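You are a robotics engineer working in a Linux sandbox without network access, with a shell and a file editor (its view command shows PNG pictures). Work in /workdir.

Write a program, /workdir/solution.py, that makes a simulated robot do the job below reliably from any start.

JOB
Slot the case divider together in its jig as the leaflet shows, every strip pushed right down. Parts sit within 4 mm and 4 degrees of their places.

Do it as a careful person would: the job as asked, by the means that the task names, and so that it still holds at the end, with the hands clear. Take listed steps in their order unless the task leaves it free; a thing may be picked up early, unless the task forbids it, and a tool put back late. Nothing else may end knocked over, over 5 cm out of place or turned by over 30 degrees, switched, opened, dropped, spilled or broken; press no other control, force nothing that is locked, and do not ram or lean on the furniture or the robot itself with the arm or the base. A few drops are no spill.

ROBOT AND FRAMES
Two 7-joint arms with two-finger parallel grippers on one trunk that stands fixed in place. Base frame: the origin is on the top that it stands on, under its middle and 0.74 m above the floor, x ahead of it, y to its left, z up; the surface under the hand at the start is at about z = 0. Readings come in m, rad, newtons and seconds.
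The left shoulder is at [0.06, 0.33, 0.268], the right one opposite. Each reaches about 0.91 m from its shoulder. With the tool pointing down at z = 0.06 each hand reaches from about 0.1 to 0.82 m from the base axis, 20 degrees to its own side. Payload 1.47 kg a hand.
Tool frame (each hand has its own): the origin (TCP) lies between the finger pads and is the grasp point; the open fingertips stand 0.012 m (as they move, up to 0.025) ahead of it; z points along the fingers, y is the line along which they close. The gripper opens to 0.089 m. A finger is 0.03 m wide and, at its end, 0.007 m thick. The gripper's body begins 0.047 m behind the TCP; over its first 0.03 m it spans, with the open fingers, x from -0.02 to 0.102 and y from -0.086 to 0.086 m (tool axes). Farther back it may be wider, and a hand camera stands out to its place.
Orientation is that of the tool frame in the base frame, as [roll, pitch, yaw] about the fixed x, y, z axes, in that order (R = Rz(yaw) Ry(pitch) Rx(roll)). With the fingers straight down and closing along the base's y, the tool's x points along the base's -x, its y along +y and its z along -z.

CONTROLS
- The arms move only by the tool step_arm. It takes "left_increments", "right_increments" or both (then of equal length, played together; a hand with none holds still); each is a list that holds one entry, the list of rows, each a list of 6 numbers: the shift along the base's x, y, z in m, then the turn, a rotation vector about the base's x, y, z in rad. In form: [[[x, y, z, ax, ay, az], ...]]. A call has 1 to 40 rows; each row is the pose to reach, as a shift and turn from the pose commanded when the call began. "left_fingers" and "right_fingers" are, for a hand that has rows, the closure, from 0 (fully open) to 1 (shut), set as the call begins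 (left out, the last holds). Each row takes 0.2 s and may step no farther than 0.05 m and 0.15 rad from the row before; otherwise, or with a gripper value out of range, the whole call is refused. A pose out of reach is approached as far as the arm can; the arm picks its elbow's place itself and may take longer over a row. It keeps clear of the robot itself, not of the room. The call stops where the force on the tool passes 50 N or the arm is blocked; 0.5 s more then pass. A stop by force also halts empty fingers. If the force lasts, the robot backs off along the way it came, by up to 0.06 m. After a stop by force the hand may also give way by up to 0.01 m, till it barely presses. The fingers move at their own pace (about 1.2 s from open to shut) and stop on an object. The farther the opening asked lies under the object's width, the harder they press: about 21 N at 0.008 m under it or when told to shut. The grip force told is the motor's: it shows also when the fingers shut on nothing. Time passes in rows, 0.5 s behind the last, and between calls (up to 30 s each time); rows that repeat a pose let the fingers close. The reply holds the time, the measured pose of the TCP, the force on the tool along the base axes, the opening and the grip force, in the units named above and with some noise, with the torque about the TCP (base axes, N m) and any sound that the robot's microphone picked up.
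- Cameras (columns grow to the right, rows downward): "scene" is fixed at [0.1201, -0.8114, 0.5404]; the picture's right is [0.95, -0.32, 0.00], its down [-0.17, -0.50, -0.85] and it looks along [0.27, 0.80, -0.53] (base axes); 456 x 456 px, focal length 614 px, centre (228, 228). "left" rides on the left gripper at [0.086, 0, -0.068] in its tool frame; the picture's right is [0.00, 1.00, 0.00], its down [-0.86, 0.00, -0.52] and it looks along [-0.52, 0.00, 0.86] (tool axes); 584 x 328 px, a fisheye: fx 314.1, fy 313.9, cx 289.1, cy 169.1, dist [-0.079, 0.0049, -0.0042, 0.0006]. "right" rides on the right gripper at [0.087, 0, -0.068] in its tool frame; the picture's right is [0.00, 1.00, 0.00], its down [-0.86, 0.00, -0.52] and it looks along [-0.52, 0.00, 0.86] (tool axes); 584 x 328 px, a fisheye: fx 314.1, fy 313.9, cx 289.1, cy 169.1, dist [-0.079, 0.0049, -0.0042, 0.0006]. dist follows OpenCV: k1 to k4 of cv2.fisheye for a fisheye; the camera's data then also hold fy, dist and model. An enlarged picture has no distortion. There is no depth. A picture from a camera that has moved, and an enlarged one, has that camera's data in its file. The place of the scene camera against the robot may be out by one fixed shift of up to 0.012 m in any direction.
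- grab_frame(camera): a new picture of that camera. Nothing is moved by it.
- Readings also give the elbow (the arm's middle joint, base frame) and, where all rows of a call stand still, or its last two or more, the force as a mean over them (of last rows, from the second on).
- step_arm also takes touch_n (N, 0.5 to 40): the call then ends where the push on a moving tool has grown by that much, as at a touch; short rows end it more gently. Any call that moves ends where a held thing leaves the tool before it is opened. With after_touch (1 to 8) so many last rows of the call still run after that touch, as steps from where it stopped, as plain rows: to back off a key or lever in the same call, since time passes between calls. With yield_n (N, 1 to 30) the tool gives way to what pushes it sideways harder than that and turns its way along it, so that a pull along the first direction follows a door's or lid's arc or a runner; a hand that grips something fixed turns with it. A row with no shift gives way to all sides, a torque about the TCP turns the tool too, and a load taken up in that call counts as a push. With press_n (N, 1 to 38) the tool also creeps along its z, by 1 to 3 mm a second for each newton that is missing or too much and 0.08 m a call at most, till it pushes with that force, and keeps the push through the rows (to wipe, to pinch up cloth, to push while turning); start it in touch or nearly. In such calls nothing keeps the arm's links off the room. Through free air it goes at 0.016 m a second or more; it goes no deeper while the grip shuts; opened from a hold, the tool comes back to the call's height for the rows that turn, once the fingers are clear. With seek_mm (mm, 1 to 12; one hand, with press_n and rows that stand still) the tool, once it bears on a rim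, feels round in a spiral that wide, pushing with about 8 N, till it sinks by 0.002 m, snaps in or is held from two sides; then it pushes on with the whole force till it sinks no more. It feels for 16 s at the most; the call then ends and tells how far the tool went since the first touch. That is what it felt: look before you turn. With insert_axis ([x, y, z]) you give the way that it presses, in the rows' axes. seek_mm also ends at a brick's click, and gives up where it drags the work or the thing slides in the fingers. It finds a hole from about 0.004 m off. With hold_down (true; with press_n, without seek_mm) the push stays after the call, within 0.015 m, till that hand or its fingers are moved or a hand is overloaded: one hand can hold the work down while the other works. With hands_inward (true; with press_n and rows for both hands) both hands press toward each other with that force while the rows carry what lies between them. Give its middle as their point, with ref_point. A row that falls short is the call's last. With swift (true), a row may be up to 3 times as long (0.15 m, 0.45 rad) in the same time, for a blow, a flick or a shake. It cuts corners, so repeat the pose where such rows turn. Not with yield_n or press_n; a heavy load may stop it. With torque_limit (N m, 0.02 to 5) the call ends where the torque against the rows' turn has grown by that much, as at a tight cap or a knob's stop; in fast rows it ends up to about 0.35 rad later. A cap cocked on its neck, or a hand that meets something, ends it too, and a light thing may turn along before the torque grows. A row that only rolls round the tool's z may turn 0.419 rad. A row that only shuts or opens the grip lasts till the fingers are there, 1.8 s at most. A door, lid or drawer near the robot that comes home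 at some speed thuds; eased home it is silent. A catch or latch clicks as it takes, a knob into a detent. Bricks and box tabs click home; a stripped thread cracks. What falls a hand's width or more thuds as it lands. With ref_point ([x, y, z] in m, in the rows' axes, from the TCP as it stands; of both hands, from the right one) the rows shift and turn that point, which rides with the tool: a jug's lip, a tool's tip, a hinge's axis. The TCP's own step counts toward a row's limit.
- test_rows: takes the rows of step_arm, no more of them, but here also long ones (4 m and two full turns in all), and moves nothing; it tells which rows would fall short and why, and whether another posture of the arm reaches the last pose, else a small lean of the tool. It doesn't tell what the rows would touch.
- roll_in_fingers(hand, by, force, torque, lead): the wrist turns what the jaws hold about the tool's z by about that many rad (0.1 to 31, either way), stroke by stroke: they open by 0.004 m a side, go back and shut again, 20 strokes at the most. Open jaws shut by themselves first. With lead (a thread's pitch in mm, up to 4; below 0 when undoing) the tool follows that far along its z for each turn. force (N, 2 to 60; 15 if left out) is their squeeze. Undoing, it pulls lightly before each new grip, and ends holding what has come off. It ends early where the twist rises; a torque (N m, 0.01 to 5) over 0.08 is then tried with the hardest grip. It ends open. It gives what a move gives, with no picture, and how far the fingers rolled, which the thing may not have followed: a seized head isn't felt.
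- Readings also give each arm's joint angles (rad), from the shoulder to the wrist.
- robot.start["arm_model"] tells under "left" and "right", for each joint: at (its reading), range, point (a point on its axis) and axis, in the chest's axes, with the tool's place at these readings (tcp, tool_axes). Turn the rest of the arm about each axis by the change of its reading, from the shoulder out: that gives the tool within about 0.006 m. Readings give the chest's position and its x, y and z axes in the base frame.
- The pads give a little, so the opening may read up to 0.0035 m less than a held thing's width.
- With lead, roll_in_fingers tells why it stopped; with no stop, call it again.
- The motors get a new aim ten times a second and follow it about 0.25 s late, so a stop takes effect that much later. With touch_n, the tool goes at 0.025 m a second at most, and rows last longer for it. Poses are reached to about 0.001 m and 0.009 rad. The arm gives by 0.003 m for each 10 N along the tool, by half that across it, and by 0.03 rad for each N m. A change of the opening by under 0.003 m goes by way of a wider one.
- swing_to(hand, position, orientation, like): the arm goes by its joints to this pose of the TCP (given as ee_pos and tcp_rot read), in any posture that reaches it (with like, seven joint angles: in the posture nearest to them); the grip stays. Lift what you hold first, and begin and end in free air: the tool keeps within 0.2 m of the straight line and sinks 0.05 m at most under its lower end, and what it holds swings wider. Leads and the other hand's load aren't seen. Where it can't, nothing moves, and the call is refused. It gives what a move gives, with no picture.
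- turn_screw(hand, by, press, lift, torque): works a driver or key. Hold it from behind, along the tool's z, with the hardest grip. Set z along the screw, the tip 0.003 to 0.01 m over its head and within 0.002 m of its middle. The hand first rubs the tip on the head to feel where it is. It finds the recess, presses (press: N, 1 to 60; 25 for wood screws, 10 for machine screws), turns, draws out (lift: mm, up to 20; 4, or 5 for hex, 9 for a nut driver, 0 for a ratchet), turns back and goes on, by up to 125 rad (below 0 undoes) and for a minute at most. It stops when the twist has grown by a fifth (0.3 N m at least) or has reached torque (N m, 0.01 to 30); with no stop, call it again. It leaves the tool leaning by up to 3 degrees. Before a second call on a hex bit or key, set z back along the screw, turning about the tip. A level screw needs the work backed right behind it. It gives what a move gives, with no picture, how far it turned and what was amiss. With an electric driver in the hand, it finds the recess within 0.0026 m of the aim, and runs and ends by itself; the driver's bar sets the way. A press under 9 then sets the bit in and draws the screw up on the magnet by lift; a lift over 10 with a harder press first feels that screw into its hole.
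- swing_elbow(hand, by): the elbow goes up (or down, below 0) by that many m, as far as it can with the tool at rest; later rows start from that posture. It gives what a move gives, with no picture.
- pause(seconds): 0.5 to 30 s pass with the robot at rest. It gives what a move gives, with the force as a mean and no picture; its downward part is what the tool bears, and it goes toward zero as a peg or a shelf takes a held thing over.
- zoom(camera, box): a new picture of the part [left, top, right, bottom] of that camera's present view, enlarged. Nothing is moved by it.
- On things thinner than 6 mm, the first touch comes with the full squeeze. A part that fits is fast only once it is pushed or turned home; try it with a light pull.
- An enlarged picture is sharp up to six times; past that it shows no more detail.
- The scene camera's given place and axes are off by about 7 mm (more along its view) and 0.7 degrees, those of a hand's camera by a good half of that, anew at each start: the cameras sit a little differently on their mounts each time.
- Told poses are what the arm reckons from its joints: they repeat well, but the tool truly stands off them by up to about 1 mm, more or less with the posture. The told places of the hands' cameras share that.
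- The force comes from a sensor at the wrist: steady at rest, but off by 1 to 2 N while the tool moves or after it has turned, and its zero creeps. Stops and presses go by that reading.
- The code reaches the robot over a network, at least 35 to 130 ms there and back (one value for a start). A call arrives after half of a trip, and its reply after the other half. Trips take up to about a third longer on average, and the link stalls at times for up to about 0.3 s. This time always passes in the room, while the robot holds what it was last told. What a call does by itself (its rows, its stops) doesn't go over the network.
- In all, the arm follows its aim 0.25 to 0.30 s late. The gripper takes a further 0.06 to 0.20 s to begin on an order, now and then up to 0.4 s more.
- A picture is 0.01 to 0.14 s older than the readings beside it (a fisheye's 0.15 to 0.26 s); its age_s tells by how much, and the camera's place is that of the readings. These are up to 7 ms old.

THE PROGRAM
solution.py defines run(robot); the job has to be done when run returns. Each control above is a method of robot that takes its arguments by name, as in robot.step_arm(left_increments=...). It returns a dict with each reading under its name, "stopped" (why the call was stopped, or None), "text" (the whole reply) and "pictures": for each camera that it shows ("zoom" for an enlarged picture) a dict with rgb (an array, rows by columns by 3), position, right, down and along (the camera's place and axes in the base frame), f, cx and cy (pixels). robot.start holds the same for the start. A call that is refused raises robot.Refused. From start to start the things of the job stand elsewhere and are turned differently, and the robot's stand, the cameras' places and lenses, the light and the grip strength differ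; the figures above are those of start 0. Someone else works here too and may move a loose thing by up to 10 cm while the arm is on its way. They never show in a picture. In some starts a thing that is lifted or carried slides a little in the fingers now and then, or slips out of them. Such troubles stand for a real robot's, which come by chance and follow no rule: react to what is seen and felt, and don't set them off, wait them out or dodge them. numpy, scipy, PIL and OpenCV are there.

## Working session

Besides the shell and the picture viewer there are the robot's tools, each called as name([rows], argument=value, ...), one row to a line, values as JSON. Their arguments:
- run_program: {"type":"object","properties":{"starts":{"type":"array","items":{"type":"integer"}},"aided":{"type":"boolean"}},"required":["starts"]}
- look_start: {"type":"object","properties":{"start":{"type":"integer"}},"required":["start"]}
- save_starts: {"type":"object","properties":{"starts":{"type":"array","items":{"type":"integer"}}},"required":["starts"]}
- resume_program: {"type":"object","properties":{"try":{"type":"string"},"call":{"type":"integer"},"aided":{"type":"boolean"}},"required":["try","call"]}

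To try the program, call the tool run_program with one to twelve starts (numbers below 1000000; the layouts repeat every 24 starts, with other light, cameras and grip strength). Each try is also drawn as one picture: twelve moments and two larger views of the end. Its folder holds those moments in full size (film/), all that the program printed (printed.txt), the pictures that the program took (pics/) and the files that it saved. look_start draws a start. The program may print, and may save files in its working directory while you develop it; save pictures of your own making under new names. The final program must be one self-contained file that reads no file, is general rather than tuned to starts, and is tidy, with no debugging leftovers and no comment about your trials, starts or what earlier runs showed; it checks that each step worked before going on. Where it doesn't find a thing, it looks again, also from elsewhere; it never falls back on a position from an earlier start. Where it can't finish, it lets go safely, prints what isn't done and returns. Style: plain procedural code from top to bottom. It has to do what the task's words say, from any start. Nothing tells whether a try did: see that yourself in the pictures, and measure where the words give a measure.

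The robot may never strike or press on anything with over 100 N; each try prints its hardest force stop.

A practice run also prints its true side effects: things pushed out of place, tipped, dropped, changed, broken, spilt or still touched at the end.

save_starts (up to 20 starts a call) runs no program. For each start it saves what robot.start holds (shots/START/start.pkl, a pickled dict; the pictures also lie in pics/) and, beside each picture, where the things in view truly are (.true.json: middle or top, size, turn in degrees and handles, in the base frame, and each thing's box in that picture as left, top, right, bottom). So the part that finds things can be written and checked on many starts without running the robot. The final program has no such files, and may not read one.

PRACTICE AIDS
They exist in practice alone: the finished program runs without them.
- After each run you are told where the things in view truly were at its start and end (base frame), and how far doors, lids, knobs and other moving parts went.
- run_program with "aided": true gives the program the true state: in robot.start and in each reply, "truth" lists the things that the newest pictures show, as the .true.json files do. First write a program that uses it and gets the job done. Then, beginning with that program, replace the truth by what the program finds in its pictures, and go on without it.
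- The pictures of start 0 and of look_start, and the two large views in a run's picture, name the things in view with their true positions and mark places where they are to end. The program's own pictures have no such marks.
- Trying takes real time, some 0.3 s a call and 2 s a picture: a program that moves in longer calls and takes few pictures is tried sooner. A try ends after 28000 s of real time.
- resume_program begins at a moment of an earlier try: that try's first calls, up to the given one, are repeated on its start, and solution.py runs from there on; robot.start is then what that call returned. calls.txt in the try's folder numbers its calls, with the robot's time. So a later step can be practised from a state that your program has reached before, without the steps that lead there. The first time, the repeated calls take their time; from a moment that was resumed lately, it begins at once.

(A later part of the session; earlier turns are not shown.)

```bash
cd /workdir && cat src/m_main.py
```

```text
# ---------------------------------------------------------------- taking a strip from its stand

def over_jig(cell, hand, pose):
    x, y, _ = carry(inverse(cell["jig"][hand]), pose[:3, 3])
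    return abs(x) < BOARD_X and abs(y) < BOARD_Y


def look_down(cell, hand, middle, radius):
    swing(cell, hand, viewpoint(cell, hand, middle, 0.33, 0.0, 0.25))
    set_fingers(cell, hand, FULL_GAP)
    return look(cell, hand, ring(middle, radius))


def survey(cell, kind):
    """Looks for upright strips on the hand's side of the jig, from several places. The nearest comes first."""
    hand = kind["hand"]
    spots = ((0.02, 0.31), (0.12, 0.29), (-0.08, 0.29), (0.08, 0.45), (-0.06, 0.45))
    middles = [pose[:3, 3] for pose in cell["stock"][kind["name"]][:1]]
    middles += [carry(cell["jig"][hand], [x, SIDE[hand] * y, TOP_Z]) for x, y in spots]
    for _ in range(9):
        middle = middles.pop(0)
        found = spot_standing(look_down(cell, hand, middle, 0.2), middle, kind)
        found = sorted([pose for pose in found if not over_jig(cell, hand, pose)], key=lambda p: SIDE[hand] * p[1, 3])
        print('SURVEY', [(p[:2, 3], round(float(np.degrees(heading(p))), 1)) for p in found])  #DBG
        if found and np.linalg.norm(found[0][:3, 3] - middle) > 0.03:
            middles.insert(0, found[0][:3, 3])
        elif found or not middles:
            break
    cell["stock"][kind["name"]] = found
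    if found:
        cell["last_seen"] = centre(found[0])
        cell["stand"][kind["name"]] = stand_solid(found[0], kind, sum(done is kind for done, _ in cell["placed"]))
    return found


def holding(cell):
    """Whether the fingers still stand as far apart as the strip between them demands."""
    hold = cell["hold"]
    return bool(hold) and abs(gap(cell, hold["hand"]) - hold["width"]) < 0.0015 + 0.08 * hold["width"]


def held(cell):
    return tool(cell, cell["hold"]["hand"]) @ cell["hold"]["pose"]


def lowest_point(cell):
    return carry(held(cell), face_points(cell["hold"]["kind"], HEIGHT))[:, 2].min()


def top_grip(at):
    """The tool's pose in the frame of a strip that it pinches by the top edge."""
    return frame(DOWN, [at, 0.0, -GRIP_DEPTH])


def take(cell, kind, strip):
    """Grips an upright strip by its top edge, if it is still there. Tells whether the hand has it."""
    hand, at = kind["hand"], kind["grip_at"]
    grip = strip @ top_grip(at)
    travel(cell, {hand: raised(grip, 0.05)}, 0.03, opening=PINCH_GAP, rest=1)
    view = look(cell, hand, carry(strip, [[at - 0.02, 0, 0], [at + 0.085, 0, 0]]))
    seen, share = trace_line(view, strip, at - 0.01, at + 0.076, 0.006)
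    print('TAKE', share, span(strip, seen)); truth(cell, kind, strip)  #DBG
    if share > 0.5 and close(seen, strip, 0.005, 0.05) and move(cell, {hand: grip}, 0.01, rest=1, touch_n=6):
        set_fingers(cell, hand, 0.0)
        cell["hold"] = {"hand": hand, "kind": kind, "pose": inverse(top_grip(at)), "width": THICK, "at_top": True}
        if not holding(cell):
            let_go(cell)
    return holding(cell)


def let_go(cell):
    hold = cell["hold"]
    cell["last_seen"], cell["hold"] = centre(held(cell)), None
    set_fingers(cell, hold["hand"], hold["width"] + 0.017)


def set_down(cell):
    """Empties the hand. A strip that it still holds is first lowered until it touches."""
    if holding(cell):
        hand = cell["hold"]["hand"]
        move(cell, {hand: raised(cell["aim"][hand], -lowest_point(cell))}, 0.01, touch_n=3)
    if cell["hold"]:
        let_go(cell)


def fetch(cell, kind):
    """Finds the next strip of a kind in its stand and grips it."""
    for _ in range(5):
        stock = survey(cell, kind)
        if not stock or take(cell, kind, stock[0]):
            del stock[:1]
            return


# ---------------------------------------------------------------- carrying a strip

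def steer(cell, strip, other=None, step=0.03, **options):
    """Takes the held strip through free air to a pose, and the other hand to its own."""
    hold = cell["hold"]
    goals = {hold["hand"]: strip @ inverse(hold["pose"])}
    if other is not None:
        goals[OTHER[hold["hand"]]] = other
    return travel(cell, goals, step, **options) and holding(cell)


def lane(cell):
    return max(cell["jig"]["left"][0, 3], cell["shoulder"]["left"][0] + 0.26)


def lift(cell):
    """Lifts the held strip over everything on the table, and draws it into the lane between robot and leaflet."""
    strip = raised(held(cell), max(0.0, BOARD_Z + CARRY_LIFT - lowest_point(cell)))
    back = lane(cell) - centre(strip)[0]
    return steer(cell, strip, step=0.025) and (back > -0.02 or steer(cell, shifted(strip, [back, 0.0, 0.0])))


def turn_high(cell, lean):
    """Takes the held strip high between the arms, and there turns it to point ahead with the given lean."""
    middle = np.array([lane(cell), 0.0, 0.23])
    strip = frame(turn([lean, 0.0, 0.0]), middle) @ nudge([0, 0, HEIGHT / 2, 0, 0, 0])
    return steer(cell, shifted(held(cell), middle - centre(held(cell)))) and steer(cell, strip, rest=1)


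def measure_hold(cell):
    """Learns from the other hand's camera how the strip sits between the pads."""
    hold, strip = cell["hold"], held(cell)
    kind, hand = hold["kind"], hold["hand"]
    view = look(cell, OTHER[hand], ring(centre(strip), kind["half"] + 0.03))
    strip = spot_face(view, strip, kind, 0.04, np.arange(-0.6, 0.6, 0.015))
    strip, share = fit_face([view], strip, kind, [0.01, 1e-5, 0.01, 1e-4, 0.1, 1e-4])
    print('MEASURE', share, span(hold["pose"], inverse(tool(cell, hand)) @ strip)); truth(cell, kind, strip)  #DBG
    if share > 0.45:
        hold["pose"] = inverse(tool(cell, hand)) @ strip
    return share > 0.45


def waiting(hand):
    return frame(yawed(SIDE[hand] * np.pi / 2) @ DOWN, [0.34, 0.3 * SIDE[hand], 0.34])


def stand_by(cell, hand):
    if not close(tool(cell, hand), waiting(hand), 0.06, 0.1):
        swing(cell, hand, waiting(hand))
        set_fingers(cell, hand, FULL_GAP)


def bring(cell, place):
    """Carries the held strip over its place. On the way it is measured, then turned over the jig's middle."""
    jig, other = cell["jig"][cell["hold"]["hand"]], OTHER[cell["hold"]["hand"]]
    over = raised(place, CARRY_LIFT)
    shown = frame(jig[:3, :3], [jig[0, 3], over[1, 3], over[2, 3]])
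    if not (lift(cell) and (close(held(cell), shown, 1, 0.7) or turn_high(cell, 0.0))):
        return False
    stand_by(cell, other)
    for tilt in (1.0, 0.8, 1.15):
        watch = viewpoint(cell, other, centre(shown), 0.35, heading(jig) + SIDE[other] * np.pi / 2, tilt)
        if not steer(cell, shown, watch, rest=1):
            return False
        if measure_hold(cell):
            turned = frame(over[:3, :3], shown[:3, 3])
            return steer(cell, turned, waiting(other)) and (close(turned, over, 0.003, 1) or steer(cell, over))
    return False


# ---------------------------------------------------------------- slotting a strip in

def push_home(cell, place):
    """Lowers the strip by stages, giving way to what it feels. Tells whether it came down to the board."""
    kind, hand = cell["hold"]["kind"], cell["hold"]["hand"]
    home = place @ inverse(cell["hold"]["pose"])
    first, *stages = (0.045, 0.0235, 0.018, 0.004) if kind is LONG else (0.09, 0.068, 0.036, 0.004)
    if not (move(cell, {hand: raised(home, first)}, 0.01, rest=3, touch_n=6) and holding(cell)):
        return False
    free, corrections = wrench(cell, hand), 0
    while stages:
        if not (move(cell, {hand: raised(home, stages[0])}, 0.005, rest=2, touch_n=8) and holding(cell)):
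            return False
        load = wrench(cell, hand) - free
        tipping = load[3:] @ place[:3, 1] - load[2] * (inverse(place) @ home)[0, 3]
        if load[2] > 4 or corrections > 4:
            return False
        if kind is LONG and abs(tipping) > 0.17:
            home, corrections = shifted(home, 0.0009 * np.sign(tipping) * place[:3, 0]), corrections + 1
        elif np.hypot(load[0], load[1]) > 2.5:
            home, corrections = shifted(home, np.r_[load[:2], 0.0] * 0.00015), corrections + 1
        else:
            stages.pop(0)
    move(cell, {hand: raised(home, -0.003)}, 0.002, touch_n=4)
    print('HOME', corrections, tool(cell, hand)[2, 3] - home[2, 3], (home - place @ inverse(cell["hold"]["pose"]))[:2, 3])  #DBG
    return True


def press_down(cell, hand, kind, place):
    """Presses the strip down near both ends with shut fingers. Tells whether it is felt at its proper height."""
    heights = []
    rise(cell, hand, TOP_Z + TIP + 0.03)
    for side in (1, -1):
        spot = place @ frame(DOWN, [side * (kind["half"] - 0.03), 0.0, TIP])
        travel(cell, {hand: raised(spot, 0.03)}, opening=0.0, rest=1)
        if move(cell, {hand: raised(spot, 0.004)}, 0.01, touch_n=8):
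            move(cell, {hand: raised(spot, -0.006)}, 0.002, touch_n=8)
        heights.append(tool(cell, hand)[2, 3] - spot[2, 3])
        travel(cell, {hand: raised(spot, 0.03)}, 0.02)
    print('PRESS', np.array(heights))  #DBG
    return np.abs(heights).max() < 0.002


def slot_in(cell, spot):
    """Puts the held strip in its place and tells whether it is seated. The hand ends empty either way."""
    kind, hand = cell["hold"]["kind"], cell["hold"]["hand"]
    place = place_for(cell, hand, spot)
    for _ in range(4):
        if holding(cell) and bring(cell, place) and push_home(cell, place):
            let_go(cell)
            return press_down(cell, hand, kind, place)
    set_down(cell)
    return False
```

```bash
cd /workdir && cat src/r_recover.py src/x_run.py; cat build.sh drop.py
```

```text
# ---------------------------------------------------------------- picking up a strip that has slipped away

def look_around(cell, hand, middle):
    """Views of a place from five sides, with the other hand out of the way."""
    swing(cell, OTHER[hand], parked(OTHER[hand], 0.5))
    rise(cell, hand, SWING_Z)
    set_fingers(cell, hand, FULL_GAP)
    views = []
    for yaw, tilt in ((0.0, -0.1), (1.5, 0.6), (0.6, 0.5), (-0.4, 0.5), (-1.3, 0.5), (-2.0, 0.4), (2.0, 0.4)):
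        if len(views) < 5 and swing(cell, hand, viewpoint(cell, hand, middle, 0.42, SIDE[hand] * yaw, tilt)):
            views.append(look(cell, hand, ring(middle, 0.22)))
    for kind, view in product((LONG, SHORT), views[:1]):
        stock = cell["stock"][kind["name"]]
        traced = [trace_line(view, pose, -kind["half"], kind["half"], 0.008) for pose in stock]
        stock[:] = [seen if share > 0.4 else pose for pose, (seen, share) in zip(stock, traced)]
    return views


def find_loose(cell, kind):
    """Finds a stray strip, looking first where one was last and then at the rest of the table."""
    spots = ((0.0, 0.0), (0.03, 0.24), (0.03, -0.24), (0.05, 0.42), (0.05, -0.42))
    places = [carry(cell["jig"]["left"], [x, y, 0.0]) for x, y in spots]
    if cell["last_seen"] is not None:
        places = sorted([cell["last_seen"], *places], key=lambda place: np.linalg.norm(place - cell["last_seen"]))
    dump(cell, kind, places[0])  #DBG
    for _ in range(9):
        middle = np.r_[places.pop(0)[:2], HEIGHT / 2]
        hand = "left" if middle[1] > 0 else "right"
        views = look_around(cell, hand, middle)
        score, strip = spot_loose(views, middle, kind, known_solids(cell, hand))
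        print('LOOSE', kind["name"], middle, len(views), round(score, 2), *([] if strip is None else (centre(strip), strip[:3, 0].round(2), strip[:3, 2].round(2), truth(cell, kind, strip))))  #DBG
        if score > 0.35 and np.linalg.norm((centre(strip) - middle)[:2]) > 0.08:
            places.insert(0, centre(strip))
        elif score > 0.4:
            cell["last_seen"] = centre(strip)
            return strip
        elif not places:
            break
    raise Unfinished(f"a {kind['name']} strip was not found")


def pinches(kind, hand, strip):
    """Ways to pinch either long edge. The pads may close at a slant to the face; that turns the strip to them."""
    places = np.clip(np.arange(-kind["half"], kind["half"] + 0.01, 0.03), 0.008 - kind["half"], kind["half"] - 0.008)
    for roll, at, pitch, slant, overlap in product((0.0, np.pi), places, (0.0, 0.45, -0.45),
                                                   (0.0, 0.3, -0.3, 0.6, -0.6), (TIP + GRIP_DEPTH, 0.018)):
        pads = nudge([at, 0, -HEIGHT / 2, roll, 0, 0]) @ nudge([0, 0, (HEIGHT - overlap) / 2, 0, 0, 0])
        tool_pose = nudge([0, 0, 0, 0, pitch, 0]) @ frame(DOWN, [0.0, 0.0, TIP - overlap / 2])
        yield {"grip": pads @ nudge([0, 0, 0, slant, 0, 0]) @ tool_pose, "pose": inverse(pads @ tool_pose),
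               "width": THICK, "opening": 0.018 + overlap * np.tan(abs(slant)), "at_top": not roll,
               "cost": 0.6 * roll + 5 * abs(at) + abs(pitch) + 1.5 * slant ** 2 + 0.5 * (overlap < 0.02)}


def spans(kind, hand, strip):
    """Ways to take a strip across both long edges, with its top edge toward the other hand."""
    for at in np.arange(0.03 - kind["half"], kind["half"] - 0.02, 0.03):
        face = nudge([at, 0, -HEIGHT / 2, -SIDE[hand] * np.pi / 2, 0, 0])
        level = np.arctan2(-(strip @ face)[2, 1], (strip @ face)[2, 2])
        for slant in ([level] if abs(level) < 0.1 else [np.clip(level, -0.4, 0.4), 0.0]):
            width = HEIGHT * np.cos(slant) + THICK * abs(np.sin(slant))
            height = tip_reach(width) + THICK - HEIGHT / 2 * abs(np.sin(slant))
            grip = face @ nudge([0, 0, 0, slant, 0, 0]) @ frame(DOWN, [0.0, 0.0, height])
            yield {"grip": grip, "pose": inverse(grip), "width": width, "opening": width + 0.008, "at_top": False,
                   "cost": 1.7 + 5 * abs(at) + abs(slant)}


def presses(kind, hand, strip):
    """Ways to set shut fingertips just over a strip's face."""
    for at, slant in product((0.0, 0.04, -0.04), (0.0, 0.35, -0.35, 0.7, -0.7)):
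        grip = nudge([at, 0, -HEIGHT / 2, np.copysign(np.pi / 2, -strip[2, 1]) + slant, 0, 0])
        yield {"grip": grip @ frame(DOWN, [0.0, 0.0, TIP + 0.014]), "opening": 0.0, "at_top": False,
               "cost": 10 * abs(at) + 2 * slant ** 2}


def in_reach(cell, hand, poses):
    rows = [span(cell["aim"][hand], pose).tolist() for pose in poses]
    return "every row is in reach" in cell["robot"].test_rows(**{hand + "_increments": [rows]})["text"]


def plan_grips(cell, kind, strip, spot, manners=(pinches, spans)):
    """The grips on a loose strip that have room, the best first. One at the top edge needs room in the jig too."""
    known = solid_points(known_solids(cell, "left"))
    here, there = (np.vstack([known, solid_points([strip_solid(pose, kind)])])
                   for pose in (strip, place_for(cell, "left", spot)))
    plans = []
    for hand, pose, manner in product(SIDE, both_ways(strip), manners):
        for way in manner(kind, hand, pose):
            grip = pose @ way["grip"]
            if grip[2, 2] > -np.cos(1.1):
                continue
            room = hand_room(grip, way["opening"], here)
            if room > 0.0015 and way["at_top"]:
                room = min(room, hand_room(place_for(cell, hand, spot) @ inverse(way["pose"]), 0.02, there))
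            if room > 0.0015:
                *lean, twist = lean_and_twist(cell, hand, grip)
                cost = (way["cost"] + np.linalg.norm(lean) + 0.1 * (twist - bearing(cell, hand, grip)) ** 2
                        + 150 * max(0.0, 0.005 - room) + 2 * near_leaflet(cell, hand, grip)
                        - SIDE[hand] * backed(grip, 0.2)[1, 3])
                plans.append(dict(way, hand=hand, kind=kind, strip=pose, grip=grip, cost=cost))
    return [plan for plan in sorted(plans, key=lambda plan: plan["cost"])
            if not any(close(plan["grip"], tried, 0.01, 0.2) for tried in cell["tried"])]


def first_in_reach(cell, plans):
    """Parks the hands and gives the first plan that an arm can reach from there, or None."""
    for hand in SIDE:
        swing(cell, hand, parked(hand, 0.5))
    for plan in plans[:60]:
        hand, before = plan["hand"], backed(plan["grip"], 0.05)
        high = raised(before, max(0.0, SWING_Z - before[2, 3]))
        if in_reach(cell, hand, [*waypoints(cell, hand, high, 3), before, backed(plan["grip"], -0.01)]):
            print('PLAN', len(plans), [p is plan for p in plans].index(True), hand, 'cost %.2f opening %.3f' % (plan["cost"], plan["opening"]), 'local', span(frame(DOWN, [0, 0, 0]), inverse(plan["strip"]) @ plan["grip"]).round(3), 'lean', lean_and_twist(cell, hand, plan["grip"]).round(2))  #DBG
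            return dict(plan, high=high, before=before)
    return None


def go_in(cell, plan):
    """Takes a hand to its planned pose at a loose strip, stopping at any touch. That pose is not tried again."""
    hand = plan["hand"]
    cell["tried"].append(plan["grip"])
    return (travel(cell, {hand: plan["high"]}, opening=plan["opening"])
            and travel(cell, {hand: plan["before"]}, 0.01, touch_n=6)
            and move(cell, {hand: plan["grip"]}, 0.01, rest=1, touch_n=6))


def back_out(cell, hand, distance=0.05):
    travel(cell, {hand: backed(cell["aim"][hand], distance)}, 0.01, rest=2)


def slide_clear(cell, kind, strip, spot):
    """Slides a strip that cannot be gripped as it lies, with the fingertips, to where there is more room."""
    def grips_after(shift):
        return min(len(plan_grips(cell, kind, shifted(strip, shift), spot)), 20) - np.linalg.norm(shift)

    solids = known_solids(cell, "left")
    face = centre(strip) + 0.92 * (carry(strip, face_points(kind, 0.004)) - centre(strip)) + [0.0, 0.0, 0.005]
    shifts = [yawed(heading(strip) + quarter * np.pi / 2) @ [length, 0.0, 0.0]
              for length, quarter in product((0.018, 0.03, 0.06), range(4))]
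    shifts = [shift for shift in shifts
              if all(clearance(face + share * shift, solids).min() > 0.0005 for share in (0.35, 0.7, 1.0))]
    plan = first_in_reach(cell, plan_grips(cell, kind, strip, spot, [presses]))
    if not (plan and shifts):
        raise Unfinished(f"a {kind['name']} strip lies where the fingers cannot get at it")
    hand, shift = plan["hand"], max(shifts, key=grips_after)
    print('SLIDE', shift, len(shifts))  #DBG
    if go_in(cell, plan) and not move(cell, {hand: backed(plan["grip"], -0.025)}, 0.002, touch_n=3):
        move(cell, {hand: shifted(cell["aim"][hand], shift)}, 0.003, press_n=4)
    back_out(cell, hand)


def pick_up(cell, kind, strip, spot):
    """Grips a loose strip as it lies and draws it back along the way that the hand came."""
    plan = first_in_reach(cell, plan_grips(cell, kind, strip, spot))
    if plan is None:
        slide_clear(cell, kind, strip, spot)
        return
    hand = plan["hand"]
    if go_in(cell, plan):
        if plan["width"] > THICK:
            if not move(cell, {hand: backed(plan["grip"], -0.014)}, 0.001, touch_n=3):
                move(cell, {hand: backed(tool(cell, hand), tip_reach(plan["width"]) - tip_reach(plan["opening"]))})
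            plan["pose"] = inverse(tool(cell, hand)) @ plan["strip"]
        set_fingers(cell, hand, plan["width"] - 0.012)
        cell["hold"] = plan
    back_out(cell, hand)
    if holding(cell):
        cell["tried"].clear()


def hand_over(cell):
    """Passes a strip that is held otherwise to the other hand, which pinches its top edge."""
    hold = cell["hold"]
    kind, giver, taker, giving = hold["kind"], hold["hand"], OTHER[hold["hand"]], inverse(hold["pose"])
    if not (lift(cell) and turn_high(cell, SIDE[giver] * np.arccos(np.clip(-giving[2, 2], -1, 1)) / 2)):
        return
    at = next(at for at in kind["grip_at"] + PITCH * np.array([0, 1, -1]) if abs(at - giving[0, 3]) > 0.055)
    grip = held(cell) @ top_grip(at)
    if (travel(cell, {taker: backed(grip, 0.08)}, opening=PINCH_GAP) and holding(cell)
            and move(cell, {taker: grip}, 0.01, rest=1, touch_n=6)):
        set_fingers(cell, taker, 0.0)
        cell["hold"] = {"hand": taker, "kind": kind, "pose": inverse(top_grip(at)), "width": THICK, "at_top": True}
        if not holding(cell):
            cell["hold"] = hold
    free = OTHER[cell["hold"]["hand"]]
    print('HANDOVER', free == giver)  #DBG
    set_fingers(cell, free, hold["opening"] + 0.01 if free == giver else PINCH_GAP)
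    back_out(cell, free, 0.1)
    swing(cell, free, parked(free))


# ---------------------------------------------------------------- the job

STEPS = ([(LONG, frame(yawed(-np.pi / 2), [x, 0.0, TOP_Z])) for x in reversed(SHORT["slots"])]
         + [(SHORT, frame(np.eye(3), [0.0, y, TOP_Z])) for y in reversed(LONG["slots"])])


def press_again(cell, kind, spot):
    hand = kind["hand"]
    for each in (OTHER[hand], hand):
        stand_by(cell, each)
    return press_down(cell, hand, kind, place_for(cell, hand, spot))


def install(cell, kind, spot):
    """Puts one strip in its place, picking it up again if it slips away."""
    stand_by(cell, OTHER[kind["hand"]])
    fetch(cell, kind)
    for _ in range(10):
        if not cell["hold"]:
            strip = find_loose(cell, kind)
            if (any(close(pose, cell["jig"]["left"] @ spot, 0.012, 0.1) for pose in both_ways(strip))
                    and press_again(cell, kind, spot)):
                return
            pick_up(cell, kind, strip, spot)
        for _ in range(3):
            if holding(cell) and not cell["hold"]["at_top"]:
                hand_over(cell)
        if holding(cell) and cell["hold"]["at_top"] and slot_in(cell, spot):
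            return
        set_down(cell)
    raise Unfinished(f"a {kind['name']} strip does not go into its place")


def inspect(cell):
    """Looks aslant at the finished divider, and feels again for any strip that does not show in its place."""
    def shows(view, kind, spot):
        seen, share = trace_line(view, jig @ spot, -kind["half"], kind["half"], 0.008)
        print('INSPECT', round(share, 2), span(jig @ spot, seen))  #DBG
        return share > 0.4 and close(seen, jig @ spot, 0.002, 0.02)

    jig = cell["jig"]["right"]
    middle = carry(jig, [0.0, 0.0, TOP_Z])
    stand_by(cell, "left")
    swing(cell, "right", viewpoint(cell, "right", middle, 0.33, heading(jig) + np.pi / 4, 0.6))
    set_fingers(cell, "right", FULL_GAP)
    view = look(cell, "right", ring(middle, 0.17))
    for kind, spot in STEPS:
        if not (shows(view, kind, spot) or press_again(cell, kind, spot)):
            raise Unfinished(f"a {kind['name']} strip has come out of its place")


def run(robot):
    cell = new_cell(robot)
    try:
        take_posture(cell)
        measure_jig(cell, "right")
        survey(cell, SHORT)
        stand_by(cell, "right")
        measure_jig(cell, "left")
        for kind, spot in STEPS:
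            install(cell, kind, spot)
            cell["placed"].append((kind, spot))
        inspect(cell)
        print("Done: all strips are slotted in and pressed down.")
    except (Unfinished, robot.Refused) as trouble:
        print(f"Not done, with {len(cell['placed'])} of {len(STEPS)} strips put in: {trouble}")
        set_down(cell)
    for hand in SIDE:
        rise(cell, hand, SWING_Z)
    travel(cell, {hand: parked(hand) for hand in SIDE})
#!/bin/bash
cd /workdir
if [ "$1" = final ]; then cat src/[a-y]_*.py | grep -v '#DBG' > solution.py; else cat src/[a-y]_*.py $1 src/z_dbg.py > solution.py; fi
python3 -c "import ast;ast.parse(open('solution.py').read())"; wc -l solution.py; date

# practice only: lets go of strips somewhere on their way
_steer, _fetch = steer, fetch
_D = {'n': -1, 'rng': None, 'left': None}
def fetch(cell, kind):
    _D['left'] = None
    _fetch(cell, kind)
    if _D['rng'] is None:
        _D['rng'] = np.random.default_rng(int(cell['lens']['left']['rgb'].astype(np.int64).sum()) + SEED)
        _D['which'] = _D['rng'].choice(WHICH, COUNT, replace=False)
    _D['n'] += 1
    _D['left'] = _D['rng'].uniform(0.12, 0.60 if kind is LONG else 0.44) if _D['n'] in _D['which'] else None
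def steer(cell, strip, other=None, step=0.03, **options):
    if _D['left'] is not None:
        here = held(cell); s = span(here, strip)
        length = np.linalg.norm(s[:3]) + 0.06 * np.linalg.norm(s[3:])
        if length > _D['left']:
            f = _D['left'] / length; _D['left'] = None
            v = _D['rng'].uniform(0.008, 0.028); d = 5 * v / length
            f = max(0.0, f - d * 0.6)
            _steer(cell, stepped(here, s * f), None, step)
            print('INJECT', _D['n'], round(f, 2), round(v, 3))
            hand = cell['hold']['hand']
            row = span(cell['aim'][hand], stepped(here, s * min(1, f + d)) @ inverse(cell['hold']['pose']))
            row *= min(1, 0.7 / (np.linalg.norm(row[3:]) + 1e-9))
            cell['now'] = cell['robot'].step_arm(**{hand + '_increments': [np.outer(np.arange(1, 6) / 5, row).tolist()], hand + '_fingers': 0.8})
            cell['aim'][hand] = tool(cell, hand)
            return False
        _D['left'] -= length
    return _steer(cell, strip, other, step, **options)
```

```bash
cd /workdir && cat src/b_vision.py
```

```text
# ---------------------------------------------------------------- pictures and edges

def project(view, points):
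    return pixels(view, carry(inverse(view["eye"]), points))


def colours(view, spots):
    if "smooth" not in view:
        view["smooth"] = cv2.GaussianBlur(view["rgb"].astype(np.float32), (0, 0), 0.7)
    spots = np.clip(spots, -9, 9000).astype(np.float32)
    return np.maximum(cv2.remap(view["smooth"], spots, None, cv2.INTER_CUBIC, borderMode=cv2.BORDER_REPLICATE), 0)


def in_picture(view, spots, margin=3):
    return ((spots > margin) & (spots < np.array(view["rgb"].shape[1::-1]) - 1 - margin)).all(-1)


def warmth(rgb):
    return (rgb[..., 0] - rgb[..., 2]) / (rgb[..., 0] + rgb[..., 2] + 20)


def plane(xs, ys, z):
    x, y = np.meshgrid(xs, ys)
    return np.stack([x, y, np.full_like(x, z)], -1)


def box(a, b):
    return np.minimum(a, b), np.maximum(a, b)


def tip_reach(opening):
    """How far the fingertips stand ahead of the TCP."""
    return np.interp(opening, [0.0, 0.02, 0.05, 0.07, 0.08, FULL_GAP], [TIP, 0.0255, 0.023, 0.0191, 0.0159, 0.0126])


def gripper_boxes(opening):
    """Fingers, body and lastly the camera, each drawn out backward so that it covers the way in as well."""
    half, tip = opening / 2, tip_reach(opening)
    fingers = [box([-0.016, side * half, -0.3], [0.016, side * (half + thick), tip - behind])
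               for side in (1, -1) for thick, behind in ((0.007, 0.0), (0.015, 0.011), (0.05, 0.055))]
    body = [box([-0.037, -0.054, -0.3], [0.037, 0.054, -0.047]), box([-0.058, -0.05, -0.3], [0.05, 0.05, -0.083])]
    return np.array(fingers + body + [box([0.0, -0.025, -0.3], [0.115, 0.025, -0.06])])


def hidden(view, points, solids):
    """Which points lie behind the hands or behind the given solids, each a pose with boxes."""
    covered = np.zeros(len(points), bool)
    for pose, boxes in solids + [(pose, gripper_boxes(opening)[:-1]) for pose, opening in view["hands"]]:
        start = carry(inverse(pose), points)[:, None]
        ray = carry(inverse(pose), view["eye"][:3, 3]) - start + 1e-12
        first, second = (boxes[:, 0] + 1e-4 - start) / ray, (boxes[:, 1] - 1e-4 - start) / ray
        enter, leave = np.minimum(first, second).max(2), np.maximum(first, second).min(2)
        covered |= ((enter < leave) & (leave > 0) & (enter < 1)).any(1)
    return covered


def clearance(points, solids):
    """How far each point lies outside the nearest of the solids; below zero inside one."""
    least = np.full(np.shape(points)[:-1], 1.0)
    for pose, boxes in solids:
        local = carry(inverse(pose), points)[..., None, :]
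        least = np.minimum(least, np.maximum(boxes[:, 0] - local, local - boxes[:, 1]).max(-1).min(-1))
    return least


def wire(segments, spacing):
    """Points along straight edges, and the edges' directions there."""
    points, tangents = [], []
    for a, b in np.array(segments, float):
        length = np.linalg.norm(b - a)
        count = max(2, int(round(length / spacing)))
        points.append(a + np.outer((np.arange(count) + 0.7) / (count + 0.4), b - a))
        tangents.append(np.tile((b - a) / length, (count, 1)))
    return np.vstack(points), np.vstack(tangents)


def find_edges(view, pose, model, solids, reach, by_warmth=False):
    """Searches the picture across the model's visible edges, up to reach metres to each side."""
    points, tangents = model
    world = carry(pose, points)
    spots = project(view, world)
    along = project(view, carry(pose, points + 1e-3 * tangents)) - spots
    length = np.linalg.norm(along, axis=1) + 1e-9
    scale = view["f"] / np.maximum(carry(inverse(view["eye"]), world)[:, 2], 0.01)
    index = np.flatnonzero(in_picture(view, spots, 6) & (length > 3e-4 * scale) & ~hidden(view, world, solids))
    normals = (along[:, ::-1] * [-1, 1] / length[:, None])[index]
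    if not len(index):
        return index, spots[index], normals, scale[index]
    half = int(np.ceil(2 * max(2.0, reach * np.median(scale[index])))) + 1
    offsets = np.arange(-half, half + 1) / 2
    profile = colours(view, spots[index, None] + offsets[None, :, None] * normals[:, None])
    if by_warmth:
        slope = 300 * (warmth(profile[:, :-2]) - warmth(profile[:, 2:]))
    else:
        slope = np.linalg.norm(profile[:, 2:] - profile[:, :-2], axis=2)
    best = slope.argmax(1)
    good = (best > 0) & (best < slope.shape[1] - 1) & (slope.max(1) > 8)
    before, peak, after = (slope[good, best[good] + k] for k in (-1, 0, 1))
    shift = offsets[1:-1][best[good]] + 0.25 * (before - after) / (before - 2 * peak + after - 1e-9)
    index, normals = index[good], normals[good]
    return index, spots[index] + shift[:, None] * normals, normals, scale[index]


def edge_misses(view, pose, model, found):
    """By how many metres the model's edges miss those found in the picture."""
    index, spots, normals, scale = found
    return ((project(view, carry(pose, model[0][index])) - spots) * normals).sum(1) / scale


def solve(misses, start, spread, tolerance):
    """A robust Gauss-Newton step for values that are expected around zero, with the given spread."""
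    values, spread = np.array(start, float), np.asarray(spread, float)
    here = misses(values)
    slopes = np.stack([(misses(values + 1e-6 * unit) - here) / 1e-6 for unit in np.eye(len(values))], 1)
    change = np.zeros(len(values))
    for _ in range(12):
        weights = 1 / (tolerance ** 2 + (here + slopes @ change) ** 2)
        normal = slopes.T @ (slopes * weights[:, None]) + np.diag(spread ** -2)
        change = np.linalg.solve(normal, -slopes.T @ (weights * here) - values / spread ** 2)
    return values + change


# ---------------------------------------------------------------- the jig

def jig_model():
    corners = [[x * BOARD_X, y * BOARD_Y, BOARD_Z] for x, y in ((1, 1), (-1, 1), (-1, -1), (1, -1))]
    rim = list(zip(corners, corners[1:] + corners[:1]))
    rails, boxes = [], [box([-BOARD_X, -BOARD_Y, 0.0], corners[0])]
    for side in (1, -1):
        inner, outer, wall = side * RAIL_IN, side * RAIL_OUT, side * WALL_OUT
        rails.append(([-RAIL_X, wall, WALL_Z], [RAIL_X, wall, WALL_Z]))
        boxes.append(box([-RAIL_X, outer, BOARD_Z], [RAIL_X, wall, WALL_Z]))
        for half, z in ((GROOVE, GROOVE_Z), (GROOVE_MOUTH, RAIL_Z)):
            cuts = [-RAIL_X] + [k * PITCH + s * half for k in (-1, 0, 1) for s in (-1, 1)] + [RAIL_X]
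            rails += [([x, inner, z], [x, outer, z]) for x in (cuts if z == RAIL_Z else cuts[1:-1])]
            for a, b in zip(cuts[::2], cuts[1::2]):
                boxes.append(box([a, inner, BOARD_Z], [b, outer, z]))
                if z == RAIL_Z:
                    rails.append(([a, inner, z], [b, inner, z]))
    return {"rim": wire(rim, 0.007), "all": wire(rim + rails, 0.006), "boxes": np.array(boxes),
            "corners": np.array(corners)}


JIG = jig_model()


def spot_jig(view):
    """The rough pose of a warm board with two pale rails, or None."""
    size = 0.004
    xs, ys = np.arange(-0.33, 0.33, size), np.arange(-0.37, 0.37, size)
    x, y = np.abs(np.meshgrid(np.arange(-37, 38) * size, np.arange(-45, 46) * size))
    rails = (x < RAIL_X) & (y > RAIL_IN) & (y < WALL_OUT)
    board = (x < BOARD_X) & (y < BOARD_Y) & ~((x < RAIL_X) & (y > RAIL_IN))
    eye = view["eye"]
    middle = eye[:3, 3] - eye[:3, 2] * eye[2, 3] / eye[2, 2]
    best, pose = 0.55, None
    for yaw in np.radians(np.arange(-45, 46, 3)):
        base = frame(yawed(yaw), middle)
        low, high = (colours(view, project(view, carry(base, plane(xs, ys, z)))) for z in (BOARD_Z, RAIL_Z))
        score = (cv2.matchTemplate(warmth(low), board.astype(np.float32), cv2.TM_CCOEFF_NORMED)
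                 + cv2.matchTemplate(high.min(2), rails.astype(np.float32), cv2.TM_CCOEFF_NORMED)) / 2
        row, column = np.unravel_index(score.argmax(), score.shape)
        if score[row, column] > best:
            best, pose = score[row, column], base @ frame(np.eye(3), [xs[column + 37], ys[row + 45], 0.0])
    return pose


def fit_jig(views, rough):
    """Fits the jig's pose and the camera's error on its mount. Also gives the share of edges that agree."""
    def placed(trial):
        return rough @ nudge([trial[0], trial[1], 0, 0, 0, trial[2]])

    def corrected(trial):
        return [dict(view, eye=view["eye"] @ nudge(trial[3:])) for view in views]

    def misses(trial):
        return np.concatenate([edge_misses(view, placed(trial), JIG[name], edges)
                               for view, edges in zip(corrected(trial), found)])

    values = np.zeros(9)
    for name, reach in (("rim", 0.018), ("rim", 0.008), ("rim", 0.003), ("all", 0.0015), ("all", 0.0012)):
        solids = [(placed(values), JIG["boxes"])]
        found = [find_edges(view, placed(values), JIG[name], solids, reach, name == "rim")
                 for view in corrected(values)]
        values = solve(misses, values, [1, 1, 1] + [0.003] * 6, reach / 4)
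    agreeing = (np.abs(misses(values)) < 0.0006).sum() / (len(views) * len(JIG["all"][0]))
    return placed(values), nudge(values[3:]), agreeing


def measure_jig(cell, hand):
    """Finds the jig with one hand's camera and calibrates that camera on it."""
    side = SIDE[hand]
    for x, y, distance in ((0.36, 0.0, 0.42), (0.3, -0.12, 0.46), (0.42, 0.12, 0.46), (0.44, -0.1, 0.48)):
        target = np.array([x, y, BOARD_Z])
        travel(cell, {hand: viewpoint(cell, hand, target, distance, 0.0, 0.25)}, rest=1)
        views = [look(cell, hand, ring(target, 0.22))]
        rough = spot_jig(views[0])
        if rough is None:
            continue
        for offset, yaw, distance in ((-0.1, 0.0, 0.31), (0.0, -np.pi / 2, 0.34), (0.12, 0.0, 0.31)):
            target = carry(rough, [0.0, side * offset, 0.02])
            travel(cell, {hand: viewpoint(cell, hand, target, distance, heading(rough) + side * yaw, 0.5)}, rest=1)
            views.append(look(cell, hand, carry(rough, JIG["corners"])))
        pose, correction, agreeing = fit_jig(views, rough)
        print(hand, 'JIG', pose[:2, 3], heading(pose), correction[:3, 3], agreeing)  #DBG
        if agreeing > 0.35:
            cell["jig"][hand], cell["mount"][hand] = pose, cell["mount"][hand] @ correction
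            return
    raise Unfinished("the jig was not found")
```

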